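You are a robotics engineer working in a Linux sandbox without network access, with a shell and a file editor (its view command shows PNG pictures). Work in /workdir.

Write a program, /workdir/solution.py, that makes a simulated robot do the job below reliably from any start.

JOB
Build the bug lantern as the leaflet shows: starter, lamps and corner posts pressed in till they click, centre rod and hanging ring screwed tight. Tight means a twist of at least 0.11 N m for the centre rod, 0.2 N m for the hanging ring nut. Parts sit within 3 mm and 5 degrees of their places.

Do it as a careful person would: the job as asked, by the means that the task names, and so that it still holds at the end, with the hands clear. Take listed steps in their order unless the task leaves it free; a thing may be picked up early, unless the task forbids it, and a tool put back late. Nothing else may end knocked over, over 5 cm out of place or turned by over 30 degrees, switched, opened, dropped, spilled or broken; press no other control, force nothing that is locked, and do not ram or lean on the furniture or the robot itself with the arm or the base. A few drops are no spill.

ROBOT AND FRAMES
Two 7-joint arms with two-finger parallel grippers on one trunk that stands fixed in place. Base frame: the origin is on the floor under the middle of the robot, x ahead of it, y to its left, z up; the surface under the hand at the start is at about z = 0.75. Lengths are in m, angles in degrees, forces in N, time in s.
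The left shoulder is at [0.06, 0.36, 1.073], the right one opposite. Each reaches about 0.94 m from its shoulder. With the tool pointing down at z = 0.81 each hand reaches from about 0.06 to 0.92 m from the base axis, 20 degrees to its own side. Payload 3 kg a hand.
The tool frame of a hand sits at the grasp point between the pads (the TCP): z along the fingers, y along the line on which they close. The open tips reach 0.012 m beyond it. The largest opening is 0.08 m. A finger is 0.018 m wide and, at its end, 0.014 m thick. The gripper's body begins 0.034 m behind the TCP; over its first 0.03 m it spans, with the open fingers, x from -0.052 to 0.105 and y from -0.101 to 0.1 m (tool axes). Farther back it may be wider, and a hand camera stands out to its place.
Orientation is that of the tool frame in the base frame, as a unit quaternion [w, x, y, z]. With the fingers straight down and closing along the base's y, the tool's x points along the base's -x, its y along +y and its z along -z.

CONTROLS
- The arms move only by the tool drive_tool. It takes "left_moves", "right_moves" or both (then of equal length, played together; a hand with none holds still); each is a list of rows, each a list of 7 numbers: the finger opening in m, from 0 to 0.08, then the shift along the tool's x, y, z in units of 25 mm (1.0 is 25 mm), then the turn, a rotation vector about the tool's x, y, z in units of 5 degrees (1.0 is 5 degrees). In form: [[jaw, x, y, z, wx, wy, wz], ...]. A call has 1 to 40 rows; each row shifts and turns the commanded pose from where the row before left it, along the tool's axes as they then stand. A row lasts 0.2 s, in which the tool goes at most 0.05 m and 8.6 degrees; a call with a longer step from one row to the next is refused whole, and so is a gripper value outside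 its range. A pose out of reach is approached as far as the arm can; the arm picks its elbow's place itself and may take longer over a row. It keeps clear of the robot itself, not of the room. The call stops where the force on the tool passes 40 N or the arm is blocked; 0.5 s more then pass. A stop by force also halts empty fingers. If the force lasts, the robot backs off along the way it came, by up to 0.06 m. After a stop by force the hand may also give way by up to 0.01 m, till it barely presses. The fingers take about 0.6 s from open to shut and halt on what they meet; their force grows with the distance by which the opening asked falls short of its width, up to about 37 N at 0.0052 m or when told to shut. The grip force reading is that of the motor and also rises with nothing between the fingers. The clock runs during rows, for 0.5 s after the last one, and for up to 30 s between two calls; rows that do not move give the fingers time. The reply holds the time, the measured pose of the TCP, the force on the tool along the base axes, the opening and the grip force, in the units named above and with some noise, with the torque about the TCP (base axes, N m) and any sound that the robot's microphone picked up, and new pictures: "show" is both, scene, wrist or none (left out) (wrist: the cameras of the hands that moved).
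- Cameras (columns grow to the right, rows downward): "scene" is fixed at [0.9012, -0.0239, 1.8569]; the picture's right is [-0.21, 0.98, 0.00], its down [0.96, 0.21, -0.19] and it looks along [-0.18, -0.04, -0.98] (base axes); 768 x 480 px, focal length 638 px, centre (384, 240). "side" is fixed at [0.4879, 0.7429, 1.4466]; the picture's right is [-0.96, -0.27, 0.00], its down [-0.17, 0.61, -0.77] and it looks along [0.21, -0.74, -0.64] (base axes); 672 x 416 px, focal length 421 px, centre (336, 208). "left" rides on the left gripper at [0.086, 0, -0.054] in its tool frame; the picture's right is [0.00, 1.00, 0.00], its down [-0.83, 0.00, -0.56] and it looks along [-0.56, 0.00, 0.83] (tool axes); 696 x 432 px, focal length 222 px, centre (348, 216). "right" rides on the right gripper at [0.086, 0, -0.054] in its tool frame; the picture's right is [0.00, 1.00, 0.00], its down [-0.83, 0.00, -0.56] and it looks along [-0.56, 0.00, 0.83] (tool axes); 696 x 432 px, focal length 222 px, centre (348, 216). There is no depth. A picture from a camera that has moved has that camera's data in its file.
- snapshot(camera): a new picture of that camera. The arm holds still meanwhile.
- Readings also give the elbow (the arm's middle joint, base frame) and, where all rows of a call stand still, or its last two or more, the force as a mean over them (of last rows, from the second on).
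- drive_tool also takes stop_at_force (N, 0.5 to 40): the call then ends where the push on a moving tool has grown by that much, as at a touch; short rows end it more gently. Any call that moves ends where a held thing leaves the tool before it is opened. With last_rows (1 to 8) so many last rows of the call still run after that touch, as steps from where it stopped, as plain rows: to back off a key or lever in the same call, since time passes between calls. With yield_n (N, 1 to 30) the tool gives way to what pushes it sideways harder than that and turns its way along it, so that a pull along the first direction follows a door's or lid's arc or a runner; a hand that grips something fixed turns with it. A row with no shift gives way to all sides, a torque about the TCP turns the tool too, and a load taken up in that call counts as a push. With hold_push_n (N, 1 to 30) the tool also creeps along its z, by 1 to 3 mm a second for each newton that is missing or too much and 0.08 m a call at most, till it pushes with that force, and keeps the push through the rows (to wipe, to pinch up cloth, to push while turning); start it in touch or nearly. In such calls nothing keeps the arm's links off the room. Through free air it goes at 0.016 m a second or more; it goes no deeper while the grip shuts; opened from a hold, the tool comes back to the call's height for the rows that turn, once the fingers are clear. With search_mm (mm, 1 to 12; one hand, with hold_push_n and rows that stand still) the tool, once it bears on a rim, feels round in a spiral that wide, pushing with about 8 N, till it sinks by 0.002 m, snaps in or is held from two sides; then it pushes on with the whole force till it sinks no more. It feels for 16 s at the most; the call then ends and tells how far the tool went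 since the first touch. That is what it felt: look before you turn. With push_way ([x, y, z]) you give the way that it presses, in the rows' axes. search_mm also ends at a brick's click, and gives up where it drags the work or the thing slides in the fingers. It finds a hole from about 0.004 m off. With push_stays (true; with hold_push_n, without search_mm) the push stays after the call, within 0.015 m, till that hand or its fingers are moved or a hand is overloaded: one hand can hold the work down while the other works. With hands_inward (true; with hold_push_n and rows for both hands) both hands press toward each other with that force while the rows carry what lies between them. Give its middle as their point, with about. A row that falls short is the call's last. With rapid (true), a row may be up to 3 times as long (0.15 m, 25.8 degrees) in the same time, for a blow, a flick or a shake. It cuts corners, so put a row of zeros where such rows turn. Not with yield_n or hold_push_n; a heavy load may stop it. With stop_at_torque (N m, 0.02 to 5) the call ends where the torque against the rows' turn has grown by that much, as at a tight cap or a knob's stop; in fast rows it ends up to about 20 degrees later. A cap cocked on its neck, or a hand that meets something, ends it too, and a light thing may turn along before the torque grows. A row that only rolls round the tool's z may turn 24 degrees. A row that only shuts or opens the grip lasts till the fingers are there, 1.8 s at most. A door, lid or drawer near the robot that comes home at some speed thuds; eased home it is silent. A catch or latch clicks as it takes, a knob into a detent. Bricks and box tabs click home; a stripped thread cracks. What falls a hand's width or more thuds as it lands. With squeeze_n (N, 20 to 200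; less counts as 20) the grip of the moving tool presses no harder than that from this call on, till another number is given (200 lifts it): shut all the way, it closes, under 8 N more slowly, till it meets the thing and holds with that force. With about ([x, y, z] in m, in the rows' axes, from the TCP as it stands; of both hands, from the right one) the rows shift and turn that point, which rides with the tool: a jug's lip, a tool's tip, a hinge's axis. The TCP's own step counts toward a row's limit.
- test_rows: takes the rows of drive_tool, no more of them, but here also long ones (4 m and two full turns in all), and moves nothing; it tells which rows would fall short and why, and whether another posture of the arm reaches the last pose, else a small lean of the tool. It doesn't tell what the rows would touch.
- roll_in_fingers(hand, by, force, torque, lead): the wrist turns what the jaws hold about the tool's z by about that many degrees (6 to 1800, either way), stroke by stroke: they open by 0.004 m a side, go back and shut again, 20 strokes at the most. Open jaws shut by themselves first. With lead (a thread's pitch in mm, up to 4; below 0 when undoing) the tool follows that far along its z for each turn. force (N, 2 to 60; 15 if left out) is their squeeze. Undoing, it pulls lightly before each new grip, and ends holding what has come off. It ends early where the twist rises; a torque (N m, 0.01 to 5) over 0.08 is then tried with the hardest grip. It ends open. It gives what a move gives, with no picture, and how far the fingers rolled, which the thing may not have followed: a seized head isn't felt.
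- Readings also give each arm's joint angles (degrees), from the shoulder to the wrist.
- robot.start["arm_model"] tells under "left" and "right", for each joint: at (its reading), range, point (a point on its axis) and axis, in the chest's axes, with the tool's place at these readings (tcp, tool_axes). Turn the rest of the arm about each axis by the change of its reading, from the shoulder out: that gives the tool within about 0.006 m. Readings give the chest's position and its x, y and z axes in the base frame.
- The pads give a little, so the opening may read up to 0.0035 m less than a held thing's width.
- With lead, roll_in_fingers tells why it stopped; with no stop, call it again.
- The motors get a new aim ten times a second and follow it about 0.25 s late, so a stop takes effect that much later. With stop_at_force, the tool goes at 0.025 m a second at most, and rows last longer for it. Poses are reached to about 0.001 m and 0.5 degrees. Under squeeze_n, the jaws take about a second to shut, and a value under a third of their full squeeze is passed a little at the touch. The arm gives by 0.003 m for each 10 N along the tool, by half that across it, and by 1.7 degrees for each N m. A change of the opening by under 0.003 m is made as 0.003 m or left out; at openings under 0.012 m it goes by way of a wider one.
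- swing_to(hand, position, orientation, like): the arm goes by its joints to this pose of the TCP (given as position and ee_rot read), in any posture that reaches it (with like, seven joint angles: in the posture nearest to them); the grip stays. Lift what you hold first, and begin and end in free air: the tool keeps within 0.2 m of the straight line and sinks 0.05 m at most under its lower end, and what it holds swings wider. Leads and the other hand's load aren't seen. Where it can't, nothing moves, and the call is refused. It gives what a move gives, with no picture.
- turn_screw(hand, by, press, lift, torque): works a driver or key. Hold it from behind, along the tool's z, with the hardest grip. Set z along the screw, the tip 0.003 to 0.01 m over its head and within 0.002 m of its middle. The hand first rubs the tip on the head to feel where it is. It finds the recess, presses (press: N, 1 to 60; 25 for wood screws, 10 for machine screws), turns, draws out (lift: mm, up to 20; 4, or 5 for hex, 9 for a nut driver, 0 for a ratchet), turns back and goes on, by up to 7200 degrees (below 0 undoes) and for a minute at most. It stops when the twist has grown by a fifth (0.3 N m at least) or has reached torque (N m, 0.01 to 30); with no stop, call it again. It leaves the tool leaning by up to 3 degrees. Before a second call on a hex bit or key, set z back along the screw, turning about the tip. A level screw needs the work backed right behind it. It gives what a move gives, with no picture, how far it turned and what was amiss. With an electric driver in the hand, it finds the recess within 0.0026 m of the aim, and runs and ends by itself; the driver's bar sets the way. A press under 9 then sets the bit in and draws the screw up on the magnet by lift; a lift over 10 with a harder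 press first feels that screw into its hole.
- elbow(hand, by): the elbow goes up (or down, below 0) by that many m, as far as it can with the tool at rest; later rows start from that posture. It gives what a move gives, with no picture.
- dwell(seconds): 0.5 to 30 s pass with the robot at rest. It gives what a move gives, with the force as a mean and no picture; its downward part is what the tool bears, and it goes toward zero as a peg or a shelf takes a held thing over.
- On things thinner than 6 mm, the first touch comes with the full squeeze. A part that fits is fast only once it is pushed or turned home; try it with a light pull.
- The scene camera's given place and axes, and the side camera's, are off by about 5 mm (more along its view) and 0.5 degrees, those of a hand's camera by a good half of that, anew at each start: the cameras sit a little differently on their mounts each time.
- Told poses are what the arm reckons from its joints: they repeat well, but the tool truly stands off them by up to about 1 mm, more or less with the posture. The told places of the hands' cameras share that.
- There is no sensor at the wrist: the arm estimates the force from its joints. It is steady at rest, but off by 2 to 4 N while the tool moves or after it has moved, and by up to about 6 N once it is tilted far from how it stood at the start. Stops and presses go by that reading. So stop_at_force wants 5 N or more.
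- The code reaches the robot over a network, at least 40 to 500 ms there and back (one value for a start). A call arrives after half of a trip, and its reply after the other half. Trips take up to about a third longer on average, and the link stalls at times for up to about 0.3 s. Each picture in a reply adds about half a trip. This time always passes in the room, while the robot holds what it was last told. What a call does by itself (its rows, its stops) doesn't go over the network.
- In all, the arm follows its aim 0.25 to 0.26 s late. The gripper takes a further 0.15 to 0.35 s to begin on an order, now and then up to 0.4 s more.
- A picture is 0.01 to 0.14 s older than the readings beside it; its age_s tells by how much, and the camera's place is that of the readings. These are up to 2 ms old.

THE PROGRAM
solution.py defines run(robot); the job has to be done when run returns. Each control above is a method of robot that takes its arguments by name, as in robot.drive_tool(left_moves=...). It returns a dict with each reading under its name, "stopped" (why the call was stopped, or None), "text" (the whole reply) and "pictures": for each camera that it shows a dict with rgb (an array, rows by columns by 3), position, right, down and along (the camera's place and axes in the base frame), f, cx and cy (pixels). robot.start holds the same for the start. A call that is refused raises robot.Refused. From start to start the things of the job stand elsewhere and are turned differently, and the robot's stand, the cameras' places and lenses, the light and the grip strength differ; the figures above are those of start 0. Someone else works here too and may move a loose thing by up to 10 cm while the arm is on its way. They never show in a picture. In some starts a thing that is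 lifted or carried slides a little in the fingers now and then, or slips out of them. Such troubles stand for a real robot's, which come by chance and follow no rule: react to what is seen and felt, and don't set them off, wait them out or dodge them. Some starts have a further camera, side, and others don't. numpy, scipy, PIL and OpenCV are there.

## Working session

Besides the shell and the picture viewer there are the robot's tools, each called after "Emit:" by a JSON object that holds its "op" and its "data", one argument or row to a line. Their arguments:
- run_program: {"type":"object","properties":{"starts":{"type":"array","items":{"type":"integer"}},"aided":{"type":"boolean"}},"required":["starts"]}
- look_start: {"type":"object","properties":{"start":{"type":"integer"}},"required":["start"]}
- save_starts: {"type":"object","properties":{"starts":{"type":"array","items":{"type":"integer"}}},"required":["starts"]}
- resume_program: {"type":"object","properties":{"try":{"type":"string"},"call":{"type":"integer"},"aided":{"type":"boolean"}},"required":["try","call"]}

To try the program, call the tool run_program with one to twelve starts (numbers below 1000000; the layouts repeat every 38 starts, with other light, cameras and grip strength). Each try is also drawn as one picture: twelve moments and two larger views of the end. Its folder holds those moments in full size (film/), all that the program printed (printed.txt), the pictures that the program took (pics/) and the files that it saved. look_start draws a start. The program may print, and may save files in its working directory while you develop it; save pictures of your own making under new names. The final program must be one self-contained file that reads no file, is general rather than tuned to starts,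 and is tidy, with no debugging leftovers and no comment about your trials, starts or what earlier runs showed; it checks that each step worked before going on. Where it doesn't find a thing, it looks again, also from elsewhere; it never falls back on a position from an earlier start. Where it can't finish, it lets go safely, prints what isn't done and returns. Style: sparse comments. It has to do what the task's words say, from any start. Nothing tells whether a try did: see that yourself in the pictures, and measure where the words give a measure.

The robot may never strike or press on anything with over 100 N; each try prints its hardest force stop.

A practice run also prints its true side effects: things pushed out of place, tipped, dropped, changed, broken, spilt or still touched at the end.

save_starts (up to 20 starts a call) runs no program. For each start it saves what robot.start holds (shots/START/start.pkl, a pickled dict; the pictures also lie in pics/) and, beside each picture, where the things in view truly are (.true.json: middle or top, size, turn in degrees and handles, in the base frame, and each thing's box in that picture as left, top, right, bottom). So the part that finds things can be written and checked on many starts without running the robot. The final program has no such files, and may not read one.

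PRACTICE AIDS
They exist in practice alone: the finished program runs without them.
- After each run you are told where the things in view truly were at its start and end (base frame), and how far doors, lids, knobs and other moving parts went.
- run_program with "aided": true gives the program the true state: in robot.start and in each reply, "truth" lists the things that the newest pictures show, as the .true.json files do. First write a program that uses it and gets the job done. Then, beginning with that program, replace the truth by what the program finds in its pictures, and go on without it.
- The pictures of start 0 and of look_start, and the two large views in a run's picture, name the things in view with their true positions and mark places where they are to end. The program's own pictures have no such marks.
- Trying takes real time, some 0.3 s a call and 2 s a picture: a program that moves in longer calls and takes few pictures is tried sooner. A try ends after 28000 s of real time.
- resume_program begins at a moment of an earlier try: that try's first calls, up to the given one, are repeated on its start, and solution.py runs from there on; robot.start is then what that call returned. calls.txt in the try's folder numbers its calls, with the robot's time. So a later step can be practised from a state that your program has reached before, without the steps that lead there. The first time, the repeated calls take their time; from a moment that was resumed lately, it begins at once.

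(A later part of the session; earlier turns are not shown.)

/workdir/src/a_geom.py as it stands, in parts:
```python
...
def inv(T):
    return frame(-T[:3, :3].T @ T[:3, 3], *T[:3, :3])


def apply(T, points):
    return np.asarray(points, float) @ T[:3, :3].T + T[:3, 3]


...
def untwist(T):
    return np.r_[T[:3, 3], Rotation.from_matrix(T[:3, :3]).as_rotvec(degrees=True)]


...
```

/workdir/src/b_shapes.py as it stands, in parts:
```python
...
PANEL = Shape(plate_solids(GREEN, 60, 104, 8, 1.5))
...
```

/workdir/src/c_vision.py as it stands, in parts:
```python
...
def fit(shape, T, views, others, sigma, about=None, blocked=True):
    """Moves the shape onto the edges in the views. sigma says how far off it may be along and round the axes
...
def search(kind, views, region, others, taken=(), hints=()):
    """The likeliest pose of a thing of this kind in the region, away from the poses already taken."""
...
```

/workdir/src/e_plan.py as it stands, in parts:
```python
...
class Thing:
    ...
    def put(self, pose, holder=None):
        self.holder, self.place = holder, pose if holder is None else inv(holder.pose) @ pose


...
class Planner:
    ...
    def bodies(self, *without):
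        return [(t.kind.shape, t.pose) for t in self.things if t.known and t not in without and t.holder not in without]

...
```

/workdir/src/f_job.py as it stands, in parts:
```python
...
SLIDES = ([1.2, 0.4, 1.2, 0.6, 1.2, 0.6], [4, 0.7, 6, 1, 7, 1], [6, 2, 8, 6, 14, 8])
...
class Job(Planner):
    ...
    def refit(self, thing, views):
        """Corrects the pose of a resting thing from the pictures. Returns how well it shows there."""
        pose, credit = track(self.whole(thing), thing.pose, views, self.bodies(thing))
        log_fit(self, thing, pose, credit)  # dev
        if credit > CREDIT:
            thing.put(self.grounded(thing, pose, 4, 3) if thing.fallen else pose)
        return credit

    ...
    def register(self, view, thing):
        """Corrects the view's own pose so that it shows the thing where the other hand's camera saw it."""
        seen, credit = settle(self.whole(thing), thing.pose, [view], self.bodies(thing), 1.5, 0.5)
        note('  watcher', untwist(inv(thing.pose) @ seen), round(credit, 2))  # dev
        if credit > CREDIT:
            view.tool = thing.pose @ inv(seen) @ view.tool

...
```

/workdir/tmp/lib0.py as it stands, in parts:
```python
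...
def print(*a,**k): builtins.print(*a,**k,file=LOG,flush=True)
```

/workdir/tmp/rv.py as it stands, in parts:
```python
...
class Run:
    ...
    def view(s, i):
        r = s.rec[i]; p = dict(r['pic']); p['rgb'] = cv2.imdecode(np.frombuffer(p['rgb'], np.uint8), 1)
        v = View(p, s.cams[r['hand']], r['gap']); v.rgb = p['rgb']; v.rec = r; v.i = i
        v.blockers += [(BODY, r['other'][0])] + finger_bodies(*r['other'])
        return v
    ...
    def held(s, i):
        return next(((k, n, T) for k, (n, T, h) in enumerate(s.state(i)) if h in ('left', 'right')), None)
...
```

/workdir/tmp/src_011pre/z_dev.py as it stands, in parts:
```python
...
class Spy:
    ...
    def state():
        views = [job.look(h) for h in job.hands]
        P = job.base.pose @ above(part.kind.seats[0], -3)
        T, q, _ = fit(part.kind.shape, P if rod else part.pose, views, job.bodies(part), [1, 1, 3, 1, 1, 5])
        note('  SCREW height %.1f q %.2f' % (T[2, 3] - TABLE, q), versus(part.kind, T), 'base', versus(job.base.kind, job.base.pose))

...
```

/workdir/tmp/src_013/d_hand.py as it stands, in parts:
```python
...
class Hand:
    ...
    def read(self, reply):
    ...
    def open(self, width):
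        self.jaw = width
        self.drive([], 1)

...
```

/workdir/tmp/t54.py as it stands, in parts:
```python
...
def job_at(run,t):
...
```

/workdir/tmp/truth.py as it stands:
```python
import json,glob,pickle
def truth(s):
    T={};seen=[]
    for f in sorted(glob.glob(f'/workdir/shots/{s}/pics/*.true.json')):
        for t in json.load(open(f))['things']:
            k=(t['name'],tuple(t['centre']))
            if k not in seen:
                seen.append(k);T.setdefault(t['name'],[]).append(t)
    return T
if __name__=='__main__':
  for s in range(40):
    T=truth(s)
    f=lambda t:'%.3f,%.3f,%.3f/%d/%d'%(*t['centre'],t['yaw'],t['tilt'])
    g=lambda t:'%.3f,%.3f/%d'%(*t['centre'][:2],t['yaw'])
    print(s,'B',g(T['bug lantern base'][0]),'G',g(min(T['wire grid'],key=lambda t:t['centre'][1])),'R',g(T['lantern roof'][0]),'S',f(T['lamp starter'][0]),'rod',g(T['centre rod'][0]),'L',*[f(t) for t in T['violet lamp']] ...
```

```bash
cd /workdir; grep -n 'PLACE guard' runs/014_start3/log.txt | cut -c1-160; n=$(grep -n 'PLACE guard' runs/014_start3/log.txt | sed -n 3p | cut -d: -f1); sed -n "$((n-8)),$((n+75))p" runs/014_start3/log.txt | grep -v ' view ' | cut -c7-12,17- | sed 's/  */ /g; s/ q \[[^]]*\]//' | cut -c1-190
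```

```text
639: 3460  1015  389 PLACE guard panel left [ 0. 66. 44.] early 0 cost 3.4 lean 0 room 6.4 [ 22.  40.  -0.  86.  -0.  54. -67.]
678: 3655  1063  394 PLACE guard panel left [66. -0. 44.] early 0 cost 4.1 lean 0 room 7.5 [  34.   33.   -0.   99.   -0.   49. -145.]
740: 3935  1116  399 PLACE guard panel left [-42.  78.   4.] early 0 cost 4.4 lean 9 room 12.0 [  -4.   27.   -0.  115.   -1.   48. -184.]
770: 4115  1156  405 PLACE guard panel left [-66.   0.  44.] early 0 cost 3.9 lean 0 room 6.7 [  24.   23.   -0.  115.   -0.   42. -156.]
828: 4392  1201  410 PLACE guard panel left [-42.  78.   4.] early 0 cost 4.2 lean 6 room 12.0 [  -5.   26.   -0.  117.   -1.   44. -185.]
857: 4629  1249  415 PLACE guard panel left [-66.   0.  44.] early 0 cost 4.0 lean 0 room 6.3 [  24.   23.   -0.  115.   -0.   42. -156.]
 1112 refit base 0.92 [654.1 52.4 750.5] z[ 0 0 100] yaw -89.9 ERR [ 1. 0.3 -0.5] tilt 0.3/0 yaw -89.9/-90.0
 1112 watcher [ 1.2 0.2 -0.8 -0. 0. 0.2] 0.99
 1112 sight0 0.52 [ 0.3 0.8 0.4 -0.9 3.6 0.1] ERR [-3.8 -2.4 -4.7] tilt 10.0/15 yaw -179.3/-179.0
 1112 sight1 0.58 [-2.1 0.4 -1.4 0.1 9.3 0.1] ERR [-2.7 -1.4 1.6] tilt 15.8/15 yaw -179.5/-179.0
 1112 SETBACK: the guard panel has shifted in the fingers
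 1115 #446 l drive 2 [ 612. -16. 1005.4] F [1.8, -0.7, -0.1] T [0.2, 0.04, -0.01] gap 3.4/44 {'left_mean force': [1.74, -0.63, -0.08]}
 1116 #447 r drive 2 [462.4 -82.1 948.8] F [2.2, -0.6, 0.2] T [-0.12, 0.14, -0.21] gap 80.1/0 {'right_mean force': [2.35, -0.76, 0.32]}
 1116 PLACE guard panel left [-42. 78. 4.] early 0 cost 4.4 lean 9 room 12.0 [ -4. 27. -0. 115. -1. 48. -184.]
 1121 #448 l drive 20 [631.5 409.8 977.9] F [-0.2, 2.4, 0.2] T [-0.08, 0.06, 0.1] gap 3.4/44 {'left_mean force': [0.22, 1.46, -0.07]}
 1121 refit rack 0.75 [708.2 332.3 749.2] z[ 0 0 100] yaw -0.1 
 1121 seek rack 0.72 [708. 332.6 748.7] z[ 0 -1 100] yaw 0.0 
 1121 sight0 0.66 [ 0.2 -0.2 0.6 -0. 0.8 0.1] ERR [-0.1 0. 1.6] tilt 1.0/1 yaw 179.6/180.0
 1121 sight1 0.64 [-0.9 -0.2 1. -0. 1. 0.1] ERR [-1.2 0. 1.4] tilt 1.2/1 yaw 179.6/180.0
 1121 line up [ -0.8 -0.1 -126.4] 1.0
 1125 #450 l drive 3 [630.5 409.3 965.8] F [0.0, 1.9, -0.2] T [-0.09, -0.06, 0.12] gap 3.4/44 {'left_mean force': [-0.05, 2.01, -0.34]}
 1130 #451 l drive 3 {'stop_at_force': 6} [630.5 410.3 871.6] F [-1.2, 1.0, -0.1] T [0.02, -0.07, 0.06] gap 3.4/44 stopped in row 3 (left hand): the force on the tool changed by as much as w
 1131 #452 l drive 1 {'stop_at_force': 6} [630.9 410.5 871. ] F [-0.4, 0.0, -0.4] T [0.17, -0.01, 0.07] gap 3.4/44 stopped in row 1 (left hand): the force on the tool changed by as much as w
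 1131 lowered 18.9
 1137 #453 l drive 6 {'hold_push_n': 9, 'search_mm': 5, 'push_way': [0.17334760556617082, 0.008493312391832814, 0.9848240813917427]} [630.3 408.1 852.5] F [1.7, 0.0, 0.3] T [0.22, 0.23, 0.07
 1138 #454 l drive 1 {'stop_at_force': 6} [630.4 408.1 852.5] F [1.5, -0.1, 0.8] T [0.24, 0.18, 0.06] gap 3.4/43 stopped in row 1 (left hand): the force on the tool changed by as much as was
 1138 felt 0.4 [ 0. -2.1]
 1140 #455 l drive 1 [630.4 408.1 852.4] F [1.7, 0.1, 1.1] T [0.22, 0.21, 0.07] gap 8.8/0 {'left_mean force': [1.68, 0.07, 0.99]}
 1141 #456 l drive 4 [630.2 408. 897.6] F [1.4, 0.5, 0.4] T [0.06, 0.07, -0.19] gap 8.8/0 {'left_mean force': [1.15, 0.5, 0.8]}
 1141 showing guard panel 1.16 ERR [-1.7 0.1 -0.4] tilt 0.3/0 yaw 179.9/-180.0
 1141 BACK guard panel
 1141 PICK guard panel left spot(37,100,w3) at [ 37. 0. 100.] along [ 0. 0. -100.] x [-100. 0. 0.] skew 0 drag None cost 5.8 lean 0 [ -5. 23. -0. 123. -0. 34. -185.]
 1146 #458 l drive 6 [629.4 409.5 908.5] F [1.0, -0.4, -0.2] T [0.19, 0.03, -0.08] gap 80.1/0 {'left_mean force': [0.98, -0.65, -0.38]}
 1146 refit rack 0.76 [709.6 331.5 749.1] z[ 0 -1 100] yaw -0.3 
 1146 seek rack 0.74 [709.6 331.1 749.4] z[ 0 -1 100] yaw -0.8 
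 1146 #460 test every row is in reach
 1150 #461 l drive 1 [629.4 409.5 908.4] F [1.0, -0.3, -0.4] T [0.18, 0.05, -0.08] gap 15.0/0 {'left_mean force': [1.08, -0.38, -0.33]}
 1152 #462 l drive 1 [630.8 409.5 899. ] F [0.4, -0.6, 0.9] T [0.26, -0.08, -0.05] gap 15.0/0 
 1154 #463 l drive 2 {'stop_at_force': 8} [630.9 409.3 852.9] F [1.6, -2.2, -0.1] T [0.44, 0.06, 0.18] gap 15.0/0 
 1156 #464 l drive 1 [630.9 409.3 853.1] F [1.8, -2.4, -0.1] T [0.37, 0.08, 0.18] gap 3.4/44 {'left_mean force': [1.78, -2.28, -0.19]}
 1156 PLACE guard panel left [-66. 0. 44.] early 0 cost 3.9 lean 0 room 6.7 [ 24. 23. -0. 115. -0. 42. -156.]
 1160 #465 l drive 17 [ 615.6 117. 1019.4] F [-0.6, 0.4, 1.5] T [-0.02, 0.01, -0.08] gap 3.4/44 {'left_mean force': [-0.39, 0.36, 1.06]}
 1160 refit base 0.82 [654. 52.8 750.3] z[ 0 0 100] yaw -90.0 ERR [ 0.9 0.7 -0.7] tilt 0.3/0 yaw -90.0/-90.0
 1160 watcher [ 1.5 0.5 -0.8 -0. -0. 0.2] 1.14
 1160 sight0 0.62 [-0.2 0. -0.5 -1. 0.2 0.3] ERR [-1. -0.9 0.1] tilt 0.9/0 yaw 179.4/180.0
 1160 sight1 0.61 [-0.3 -0. -0.6 -1.1 0.4 0.3] ERR [-1. -0.9 0.4] tilt 1.1/0 yaw 179.4/180.0
 1160 line up [ 0.9 0.4 -126.3] 1.1
 1163 #468 l drive 3 [ 616.5 117.7 1007. ] F [-1.1, -0.4, -0.7] T [0.11, -0.09, -0.01] gap 3.4/44 {'left_mean force': [-0.91, -0.45, -1.08]}
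 1164 #469 l drive 3 {'stop_at_force': 6} [616.9 117.3 999.2] F [-0.1, 1.3, 0.1] T [-0.06, -0.07, 0.04] gap 3.4/44 stopped in row 1 (left hand): the force on the tool changed by as much as w
 1166 #470 l drive 3 {'stop_at_force': 6} [617.2 117.2 999.2] F [0.0, 0.9, 0.3] T [-0.02, -0.04, -0.01] gap 3.4/45 stopped in row 1 (left hand): the force on the tool changed by as much as w
 1166 lowered 105.7
 1170 #471 l drive 6 {'hold_push_n': 9, 'search_mm': 5, 'push_way': [0.007858703313953198, 0.020052691305934518, 0.9997680382736848]} [615.3 116.7 985.1] F [1.3, -1.6, 0.5] T [0.44, -0.14, 0
 1172 #472 l drive 3 {'stop_at_force': 6} [615.8 116.8 984.6] F [1.1, -0.9, 2.0] T [0.34, -0.13, 0.08] gap 3.4/44 stopped in row 1 (left hand): the force on the tool changed by as much as wa
 1172 felt 91.1 [-0.5 -1.5]
 1173 #473 l drive 3 [ 615.1 116.8 1007.7] F [-0.5, -0.7, -1.3] T [0.08, -0.18, -0.18] gap 3.4/44 {'left_mean force': [-0.44, -0.73, -0.39]}
 1173 refit base 0.94 [653.8 52.5 750.2] z[ -1 0 100] yaw -89.9 ERR [ 0.7 0.4 -0.8] tilt 0.4/0 yaw -89.9/-90.0
 1173 watcher [ 1.3 0.6 -0.8 -0. -0. 0.1] 1.08
 1173 sight0 0.66 [-0.4 0.3 -1.3 -0.9 0.2 0. ] ERR [-1.7 -1.6 1. ] tilt 9.0/10 yaw -178.9/-179.0
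 1173 sight1 0.65 [-0.4 0.4 -1.6 -0.8 0.3 -0. ] ERR [-1.7 -1.6 1.3] tilt 9.1/10 yaw -178.9/-179.0
 1173 line up [ 1.3 0.6 -115.4] 8.7
 1176 #476 l drive 4 [ 616.5 116.8 1005.9] F [1.7, -0.8, 0.7] T [0.15, 0.14, -0.02] gap 3.4/44 {'left_mean force': [1.54, -0.62, 0.63]}
 1176 refit base 0.90 [653.6 52.7 750.2] z[ -1 0 100] yaw -89.7 ERR [ 0.5 0.6 -0.8] tilt 0.4/0 yaw -89.7/-90.0
 1176 watcher [ 1.4 0.9 -0.9 -0.1 -0. -0.1] 1.03
 1176 sight0 0.66 [-0.9 0.1 -1.1 -0.8 0.9 0.3] ERR [-1.9 -1.3 0.6] tilt 1.1/1 yaw -180.0/-180.0
 1176 sight1 0.68 [-1.3 0.2 -0.9 -0.7 1.3 0.3] ERR [-2. -1.3 0.7] tilt 1.5/1 yaw -180.0/-180.0
 1176 line up [ 0.2 0.5 -113.7] 0.8
 1180 #479 l drive 3 [ 616.5 117.9 1006.1] F [1.3, -0.7, 0.7] T [0.16, 0.03, -0.02] gap 3.4/44 {'left_mean force': [1.43, -0.62, 0.73]}
 1181 #480 l drive 3 {'stop_at_force': 6} [616.8 117.8 999.1] F [1.8, -0.3, 1.1] T [0.19, 0.0, 0.09] gap 3.4/44 stopped in row 1 (left hand): the force on the tool changed by as much as was 
 1182 #481 l drive 3 {'stop_at_force': 6} [617.1 117.5 998. ] F [0.5, 0.6, 1.2] T [0.14, -0.2, -0.02] gap 3.4/44 stopped in row 1 (left hand): the force on the tool changed by as much as was
 1184 #482 l drive 3 {'stop_at_force': 6} [617.6 117.7 998. ] F [0.1, -0.4, 0.9] T [0.2, -0.09, 0.01] gap 3.4/44 stopped in row 1 (left hand): the force on the tool changed by as much as was
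 1184 lowered 105.3
 1191 #483 l drive 6 {'hold_push_n': 9, 'search_mm': 5, 'push_way': [0.015933705546401316, 0.016061687117055145, 0.9997440368586923]} [612.2 115.5 978.2] F [-1.0, -0.7, 1.1] T [0.15, -0.34, 
 1192 #484 l drive 2 {'stop_at_force': 6} [612. 115.6 977.4] F [-0.2, -0.1, 2.3] T [0.09, -0.28, 0.04] gap 3.4/44 stopped in row 1 (left hand): the force on the tool changed by as much as wa
 1192 felt 84.7 [-4.2 -2.4]
 1193 #485 l drive 3 [ 612.7 114.7 1006.6] F [-0.7, -0.2, -0.2] T [0.06, -0.22, -0.1] gap 3.4/44 {'left_mean force': [-0.71, 0.18, 0.57]}
 1193 refit base 0.92 [653.9 52.3 750. ] z[ -1 -1 100] yaw -89.7 ERR [ 0.8 0.2 -1. ] tilt 0.5/0 yaw -89.7/-90.0
 1193 watcher [ 1. 0.6 -0.6 -0. -0. 0. ] 1.08
 1193 sight0 0.67 [ 0.4 0.2 -2.1 -1.2 2.8 0.1] ERR [-2.1 -2.5 0.4] tilt 11.3/13 yaw -178.9/-179.0
```

```bash
cd /workdir/tmp; cat rv.py dev.py; sed -n 1,40p t54.py; cat t61.py
```

```text
exec(open('/workdir/tmp/dev.py').read())
import os
TRUE_NAMES = {'base': 'bug lantern base', 'roof': 'lantern roof', 'starter': 'lamp starter', 'lamp': 'violet lamp'}
class Run:
    def __init__(s, name):
        s.f = open(f'/workdir/runs/{name}/views.pkl', 'rb'); s.rec = []; s.name = name
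        while True:
            try: s.rec.append(pickle.load(s.f))
            except Exception: break
        s.cams = {h: Camera() for h in ('left', 'right')}
        for r in s.rec: s.cams[r['hand']].mount, s.cams[r['hand']].wood = r['mount'], r['wood']
    def __len__(s): return len(s.rec)
    def view(s, i):
        r = s.rec[i]; p = dict(r['pic']); p['rgb'] = cv2.imdecode(np.frombuffer(p['rgb'], np.uint8), 1)
        v = View(p, s.cams[r['hand']], r['gap']); v.rgb = p['rgb']; v.rec = r; v.i = i
        v.blockers += [(BODY, r['other'][0])] + finger_bodies(*r['other'])
        return v
    def state(s, i): return s.rec[i]['state']
    def bodies(s, i, skip=()): return [(KINDS[n].shape, T) for k, (n, T, h) in enumerate(s.state(i)) if T is not None and k not in skip]
    def held(s, i):
        return next(((k, n, T) for k, (n, T, h) in enumerate(s.state(i)) if h in ('left', 'right')), None)
    def truth(s, i, name, near=None):
        ts = [t for t in s.rec[i]['truth'] or [] if t['name'] == TRUE_NAMES.get(name, name)]
        if not ts: return None
        return ts[0] if near is None else min(ts, key=lambda t: np.linalg.norm(1000*np.array(t['centre']) - near))
def raw(v, size=(696, 432)): return (255*(v.rgb[:, :, ::-1]/255.)**0.75).astype(np.uint8)
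import sys,pickle,glob,time,os
for _f in sorted(glob.glob(os.environ.get('SRC','/workdir/src')+'/[a-f]_*.py')): exec(compile(open(_f).read(),_f,'exec'))
np.set_printoptions(precision=2,suppress=True,linewidth=200)
class Eye:
    def __init__(s,t=(0,0,0),r=(0,0,0)): s.mount=MOUNT@twist(np.r_[t,r]);s.wood=None
def load(f,eyes=None):
    V=[]
    eyes=eyes or {'left':Eye(),'right':Eye()}
    for p in pickle.load(open(f'/workdir/runs/{f}/views.pkl','rb')):
        v=View(p,eyes.get(p['h']) or Eye(),1000*p['gap'] if 'gap' in p else None);v.rgb=p['rgb'];v.raw=p;V.append(v)
    return V
def E3(): return {'left':Eye([1.09,-0.14,5.56],[-0.015,0.305,-0.06]),'right':Eye([1.63,5.13,2.2],[-0.16,0.316,0.095])}
def overlay(v,bodies,others=[],size=700,pad=12,focus=None,blocked=True,gamma=0.65):
    P=[]
    for i,(s,T) in enumerate(bodies):
        e,st,w=outline(v,s,T,[b for j,b in enumerate(bodies) if j!=i]+others+(v.blockers if blocked else []),3000)
        if len(e): P.append(np.c_[v.project(apply(T,e[:,0])),w])
    P=np.vstack(P) if P else np.array([[348,216,1.]])
    Q=P[:,:2] if focus is None else v.project(focus)
    c=(Q.min(0)+Q.max(0))/2;r=(Q.max(0)-Q.min(0)).max()/2+pad;k=size/2/r
    M=np.array([[k,0,size/2-k*c[0]],[0,k,size/2-k*c[1]]])
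    im=cv2.warpAffine(v.rgb[:,:,::-1],M,(size,size),flags=cv2.INTER_CUBIC);im=(255*(im/255.)**gamma).astype(np.uint8)
    for x,y,w in P:
        q=M@[x,y,1];cv2.circle(im,(int(q[0]*8),int(q[1]*8)),9,(0,0,255) if w>0.9 else (255,0,255) if w>0.5 else (255,255,0),-1,cv2.LINE_AA,3)
    return im
def sheet(ims,cols=2,f='/workdir/tmp/a.jpg'):
    ims=list(ims)
    while len(ims)%cols: ims.append(ims[0]*0)
    cv2.imwrite(f,np.vstack([np.hstack(ims[i:i+cols]) for i in range(0,len(ims),cols)]),[1,90])
def at(x,y,z,yaw=0): return shift(x,y,z)@turn(Z,yaw)
import truth as tr
SH={'bug lantern base':BASE,'guard panel':PANEL,'wire grid':GRID,'lantern roof':ROOF,'corner post':POST,'violet lamp':LAMP,'lamp starter':STARTER,'centre rod':ROD}
def true_pose(t):
    h=t['size'][2]*500;T=at(*np.array(t['centre'])*1000,t['yaw'])
    return T@turn(Y,t['tilt'])@shift(0,0,-h)
def true_world(s):
    Tr=tr.truth(s);W={k:[true_pose(t) for t in v] for k,v in Tr.items()}
    g=min(W['wire grid'],key=lambda T:T[1,3]);p=max(W['corner post'],key=lambda T:T[1,3]);W['rack']=[g@inv(SLOTS['rack','wire grid'][0])];W['tray']=[W['centre rod'][0]@inv(ROD_SLOT)]
    return W
SH.update(rack=RACK,tray=TRAY)
def start_views(s,cal=True):
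    d=pickle.load(open(f'/workdir/shots/{s}/start.pkl','rb'));V={}
    for h,p in d['pictures'].items():
        v=V[h]=View(p,Eye(),80 if h in('left','right') else None);v.rgb=p['rgb']
        if v.gap and cal:
            T,q,H=fit(PAIR80,v.tool,[v],[],[3,3,3,.1,.1,.1],about=v.camera,blocked=False);v.source.mount=inv(T)@v.camera
    return d,V
PAIR80=finger_pair(80)
exec(open('rv.py').read())
np.set_printoptions(precision=0)
def job_at(run,t):
    R=Run(run); i=max(k for k,r in enumerate(R.rec) if r['t']<=t)
    n=int(run.split('start')[1])%38
    d=pickle.load(open(f'/workdir/shots/{n}/start.pkl','rb'))
    J=Job(type('R',(),{'start':d,'Refused':Exception}))
    for th,(name,T,h) in zip(J.things,R.state(i)):
        th.place,th.holder=T,None
    for th,(name,T,h) in zip(J.things,R.state(i)):
        if h in('base','rack','tray'): th.put(T,getattr(J,h))
    return R,i,J
if __name__=='__main__':
  for run,t in (('011_start40',559),('011_start66',481)):
    R,i,J=job_at(run,t); h=J.hands[1]
    print(run,h.arm.points[0],J.tray.pose[:3,3],yaw_of(J.tray.pose))
    for p in J.all('lamp')+J.all('hanging ring')+J.all('starter'):
        print(p.kind.name,p.holder and p.holder.kind.name,p.pose[:3,3],100*p.pose[:3,2],100*p.pose[:3,0],'in tray',apply(inv(J.tray.pose),apply(p.pose,p.kind.shape.middle)), [ (t['centre'],t['yaw'],t['tilt']) for k in range(8) for t in [R.truth(k,p.kind.name,apply(p.pose,p.kind.shape.middle))] if t][:1])
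    p=[p for p in J.all('lamp') if p.holder is None][0]
    m=apply(p.pose,[0,0,61])-h.arm.points[0]
    print('r',np.linalg.norm(m[:2]),'off',angle_between(unit(m[:2]),p.pose[:2,2]))
    G=J.touches(p);tools=np.array([g.at(p.pose) for g in G]);q,miss=h.arm.solve(tools)
    pts=skin_of(J.bodies())
    for g,T,ms in zip(G,tools,miss):
        if ms<8: print(T[:3,3],100*T[:3,2],'miss %.1f'%ms,np.round(headroom(T,g.opening),1),'room %.1f'%room(pts,T,g.opening))
    G=J.reaches(p);tools=np.array([g.at(p.pose) for g in G]);q,miss=h.arm.solve(tools)
    for k in np.argsort(miss)[:8]:
        g,T=G[k],tools[k];print('grip',g.spot.z,g.skew,T[:3,3],100*T[:3,2],'miss %.1f'%miss[k],np.round(headroom(T,g.opening),1),'room %.1f'%room(pts,T,g.opening))
exec(open('/workdir/tmp/rv.py').read())
R=Run(sys.argv[1])
ims=[]
for i in map(int,sys.argv[3:]):
    v=R.view(i); B=R.bodies(i)
    f=np.array(eval(sys.argv[2]),float)
    foc=box(f[0]-f[2],f[0]+f[2],f[1]-f[2],f[1]+f[2],750,770)
    im=overlay(v,B,focus=foc,size=600); cv2.putText(im,'%d t=%.0f'%(i,v.rec['t']),(5,20),0,0.6,(0,255,255),2); ims.append(im)
sheet(ims)
```

```bash
cd /workdir; cat > tmp/t90.py <<'E'
import re,glob,sys,numpy as np
def arr(s): return np.array([float(x) for x in s.replace(',',' ').split()])
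for d in sorted(sum([glob.glob(f'/workdir/runs/{r}_*') for r in sys.argv[2:]],[])):
    cur=None; out=[]
    for l in open(d+'/log.txt'):
        if 'PLACE' in l: cur=l if sys.argv[1] in l else None; first=True
        if not cur: continue
        if 'refit base' in l and 'ERR' in l: b=arr(re.search(r'ERR \[(.*?)\]',l).group(1))
        if 'sight0' in l or 'sight1' in l:
            q=float(l.split()[4]); k=int(l.split()[3][-1])
            if k==0 or q-0.05>q0:
                s=arr(re.search(r'\[(.*?)\]',l).group(1)); m=re.search(r'ERR \[(.*?)\]',l); e=arr(m.group(1)) if m else np.full(3,np.nan); yaw=float(re.search(r'yaw (\S+)/',l).group(1)) if m else 0
            if k==0: q0=q
        if ' lowered ' in l and first:
            first=False; a=np.radians(yaw); r=e-b
            out.append('%4.1f,%4.1f rx%4.1f ry%4.1f %s'%(r[0]*np.cos(a)+r[1]*np.sin(a), -r[0]*np.sin(a)+r[1]*np.cos(a), s[3], s[4], 'ok ' if float(l.split()[-1])<3 else 'BAD'))
    if out: print(d[-12:].lstrip('s/'), ' | '.join(out))
E
python3 tmp/t90.py guard 012 014
```

```text
012_start101 -1.0,-0.7 rx-0.8 ry 0.1 ok  |  0.4,-0.9 rx-0.3 ry 0.1 ok  | -0.2,-0.3 rx 0.0 ry-0.1 ok  |  0.1,-0.1 rx 0.0 ry 0.1 ok 
012_start103 -0.7,-0.2 rx-0.6 ry 0.1 ok  |  0.4, 0.0 rx-0.2 ry-0.4 ok  |  0.0,-0.1 rx 0.2 ry 0.2 ok  | -0.9,-0.9 rx 0.4 ry 0.3 ok 
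012_start104  0.5, 0.1 rx-0.3 ry 0.2 ok  |  0.4, 0.4 rx-0.4 ry 0.0 ok  | -1.9, 0.3 rx-0.2 ry-0.3 ok  |  0.3, 0.5 rx-0.5 ry-0.3 ok 
012_start110  0.4,-1.0 rx-0.2 ry-0.0 ok  | -0.8, 0.2 rx 0.0 ry-0.0 ok  | -2.4,-1.5 rx 0.5 ry-0.2 BAD | -1.3, 0.4 rx-0.2 ry 0.1 ok 
012_start113 -0.7,-0.9 rx-0.7 ry-0.0 ok  | -0.3, 1.3 rx-0.5 ry-0.0 ok  |  0.5,-0.5 rx-0.1 ry-0.3 ok 
012_start80 -0.5,-0.4 rx-0.3 ry 0.1 ok  |  0.3, 1.0 rx-0.2 ry-0.1 ok  |  0.6,-0.9 rx 0.2 ry 0.1 ok  | -0.4, 0.4 rx-0.1 ry 0.1 ok 
012_start81  0.4, 0.6 rx-0.1 ry-0.1 ok  | -2.1, 1.1 rx-0.2 ry 0.4 BAD |  0.3, 0.5 rx-0.2 ry 0.1 ok  | -0.1,-0.2 rx-0.2 ry-0.0 ok 
012_start82  0.5,-0.8 rx-0.0 ry-0.4 ok  | -0.2,-0.8 rx-0.1 ry 0.4 ok  | -0.3,-0.2 rx-0.0 ry-4.2 ok  | -0.3,-1.2 rx 0.1 ry 0.1 ok 
012_start85  0.1,-0.9 rx-0.2 ry 0.3 ok  | -0.7, 0.4 rx-0.1 ry 0.2 ok  |  0.8, 1.1 rx-0.2 ry-0.3 ok  | -0.1, 1.0 rx-0.3 ry-0.3 ok 
012_start90  1.5,-1.0 rx 0.2 ry-0.2 ok  |  1.3,-0.5 rx 0.1 ry-0.4 ok  | -0.7, 1.1 rx-0.0 ry 0.4 ok  |  1.8, 0.4 rx 0.1 ry 0.2 ok 
012_start98 -0.9,-0.2 rx-0.2 ry-0.4 ok  | -0.5, 0.5 rx-0.7 ry-0.4 ok  |  1.6, 1.0 rx-0.2 ry-0.1 ok  |  0.4, 0.1 rx-0.3 ry 0.0 ok 
014_start13  0.2,-0.7 rx-0.4 ry 0.3 BAD |  1.0,-0.2 rx-0.8 ry 0.5 ok 
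014_start18  0.2, 0.3 rx-0.3 ry-0.2 BAD | -4.6, 1.0 rx-0.5 ry 0.5 ok  |  0.2, 1.1 rx-0.0 ry-0.1 ok  | -0.5, 0.3 rx 0.0 ry 0.3 ok 
014_start3 -0.1, 1.1 rx-0.4 ry-0.1 ok  |  3.5, 1.6 rx-0.7 ry-1.1 BAD |  1.1, 0.3 rx-0.0 ry 0.8 BAD |  1.9, 1.6 rx-1.0 ry 0.2 BAD | -0.2, 0.3 rx-0.0 ry 0.6 BAD |  2.5, 1.6 rx-1.0 ry-0.2 BAD
```

```bash
cd /workdir/tmp; cat > t91.py <<'E'
exec(open('t54.py').read().split("if __name__")[0])
np.set_printoptions(precision=1)
import re
note=lambda *a:None
log_fit=log_sight=note
for run in sys.argv[1:]:
    R=Run(run); L=open(f'/workdir/runs/{run}/log.txt').read().split('\n')
    for n,l in enumerate(L):
        if 'PLACE guard' in l and ' 44.]' in l:
            vs=[int(m.split()[4]) for m in L[n:n+12] if ' view ' in m][:2]
            if len(vs)<2 or R.rec[vs[0]]['hand']==R.rec[vs[1]]['hand']: continue
            _,_,J=job_at(run,R.rec[vs[0]]['t']-0.0001 if 0 else R.rec[vs[0]]['t'])
            own,side=R.view(vs[0]),R.view(vs[1])
            k,name,T=R.held(vs[0]); part=J.things[k]
            for th,(nm,TT,h) in zip(J.things,R.state(vs[0])): th.place,th.holder=TT,None
            for th,(nm,TT,h) in zip(J.things,R.state(vs[0])):
                if h in('base','rack','tray'): th.put(TT,getattr(J,h))
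            J.refit(J.base,[own]); t0=side.tool; J.register(side,J.base)
            out=[]
            for views in ([own],[side],[own,side]):
                P,q,_=fit(PANEL,T,views,J.bodies(part),SLIDES[0],own.tool)
                d=(apply(P,[0,0,0])-apply(T,[0,0,0]))@own.tool[:3,:3]
                out.append('%s rx %4.1f q%.2f'%(d,untwist(inv(own.tool)@P@inv(T)@own.tool)[3],q))
            print(run[4:],vs[0],' | '.join(out))
E
OMP_NUM_THREADS=1 python3 t91.py 014_start3 014_start13 012_start101 012_start110 012_start98 012_start81 2>&1 | tail -30
```

```text
start3 107 [ 1.8  0.8 -0.3] rx  0.1 q0.66 | [-0.9  0.5 -0. ] rx -0.3 q0.79 | [-0.5  0.9 -0.1] rx  0.0 q0.73
start3 114 [-0.3  1.2  0.9] rx -0.5 q0.49 | [-1.   0.3  0.5] rx -0.2 q0.75 | [-2.2  1.2  0.6] rx -0.5 q0.61
start3 127 [ 4.2  1.7 -2.7] rx -0.7 q0.58 | [ 1.   0.2 -0.5] rx -0.1 q0.72 | [ 0.7  1.9 -0.9] rx -0.9 q0.61
start3 140 [ 5.   1.5 -2.5] rx -0.7 q0.64 | [0.7 0.5 0.3] rx -0.4 q0.72 | [-0.1  1.8  0.2] rx -0.9 q0.63
start13 109 [ 2.1 -1.1  0.2] rx -0.2 q0.52 | [0.2 0.8 1.5] rx -0.4 q0.78 | [0.4 0.9 1.4] rx -0.3 q0.61
start13 119 [ 6.  -0.1 -3.6] rx -0.0 q0.54 | [ 2.4  1.2 -0.8] rx -0.8 q0.76 | [ 1.8  0.7 -0.7] rx -0.5 q0.62
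start101 103 [5.8 0.9 1.5] rx -0.2 q0.32 | [ 0.9  0.3 -0.4] rx -0.1 q0.80 | [ 1.2  0.9 -0.4] rx -0.3 q0.63
start101 108 [1.3 0.5 0.3] rx -0.5 q0.28 | [0.8 0.4 0.2] rx -0.2 q0.79 | [1.  0.9 0.2] rx -0.5 q0.55
start101 115 [ 3.6 -0.1 -2.9] rx -0.0 q0.66 | [-0.6 -0.2 -0.1] rx  0.1 q0.96 | [-0.6  0.1 -0.2] rx -0.0 q0.86
start101 120 [ 3.2 -0.  -3. ] rx  0.0 q0.63 | [ 0.7  0.1 -0.8] rx -0.0 q0.94 | [ 0.7  0.2 -0.9] rx -0.1 q0.82
start110 97 [3.2 0.9 1.1] rx -0.1 q0.56 | [-0.2  0.7  0.1] rx -0.3 q0.82 | [ 0.1  1.  -0. ] rx -0.2 q0.71
start110 102 [ 1.4 -0.1 -0.5] rx  0.1 q0.85 | [ 1.2 -0.   0.9] rx  0.0 q0.96 | [ 1.2 -0.   0.8] rx  0.0 q0.92
start110 107 [ 1.2  0.  -0.6] rx  0.0 q0.69 | [-5.7 -0.5  2.9] rx  0.1 q0.69 | [-1.2 -0.9  0.7] rx  0.5 q0.74
start110 112 [ 5.4  0.1 -3.3] rx  0.0 q0.76 | [1.6 0.3 0.1] rx -0.1 q0.93 | [1.6 0.4 0. ] rx -0.1 q0.87
start98 85 [ 0.5  0.5 -0.9] rx -0.2 q0.75 | [0.9 0.2 0.3] rx  0.0 q0.72 | [-0.5  0.6  0.1] rx -0.2 q0.74
start98 90 [ 0.4  0.9 -0. ] rx -0.7 q0.66 | [ 0.3 -0.3  0.1] rx -0.0 q0.81 | [-1.1  0.9 -0.2] rx -0.7 q0.73
start98 95 [ 0.9  0.7 -1.7] rx -0.3 q0.78 | [-0.4  0.3  0.3] rx -0.1 q0.88 | [-0.4  0.6  0.3] rx -0.2 q0.85
start98 102 [ 0.3  0.6 -0.7] rx -0.3 q0.81 | [1.1 0.2 0.4] rx -0.0 q0.84 | [1.1 0.6 0.3] rx -0.3 q0.82
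start81 75 [ 1.7  0.6 -1.8] rx -0.2 q0.75 | [-0.9  0.3  0.1] rx -0.1 q0.77 | [-0.9  0.6 -0.1] rx -0.1 q0.76
start81 80 [ 2.2  0.4 -1. ] rx -0.1 q0.87 | [-1.3  0.4  1.5] rx -0.1 q0.75 | [0.8 0.5 0. ] rx -0.1 q0.79
start81 85 [ 2.7  0.6 -1.3] rx -0.2 q0.86 | [ 0.2 -0.1  0.4] rx  0.1 q0.90 | [0.2 0.6 0.3] rx -0.2 q0.89
start81 90 [ 4.3  0.6 -2.8] rx -0.2 q0.80 | [-1.  -0.7  0.4] rx  0.3 q0.93 | [-1.   0.6  0.4] rx -0.2 q0.87
```

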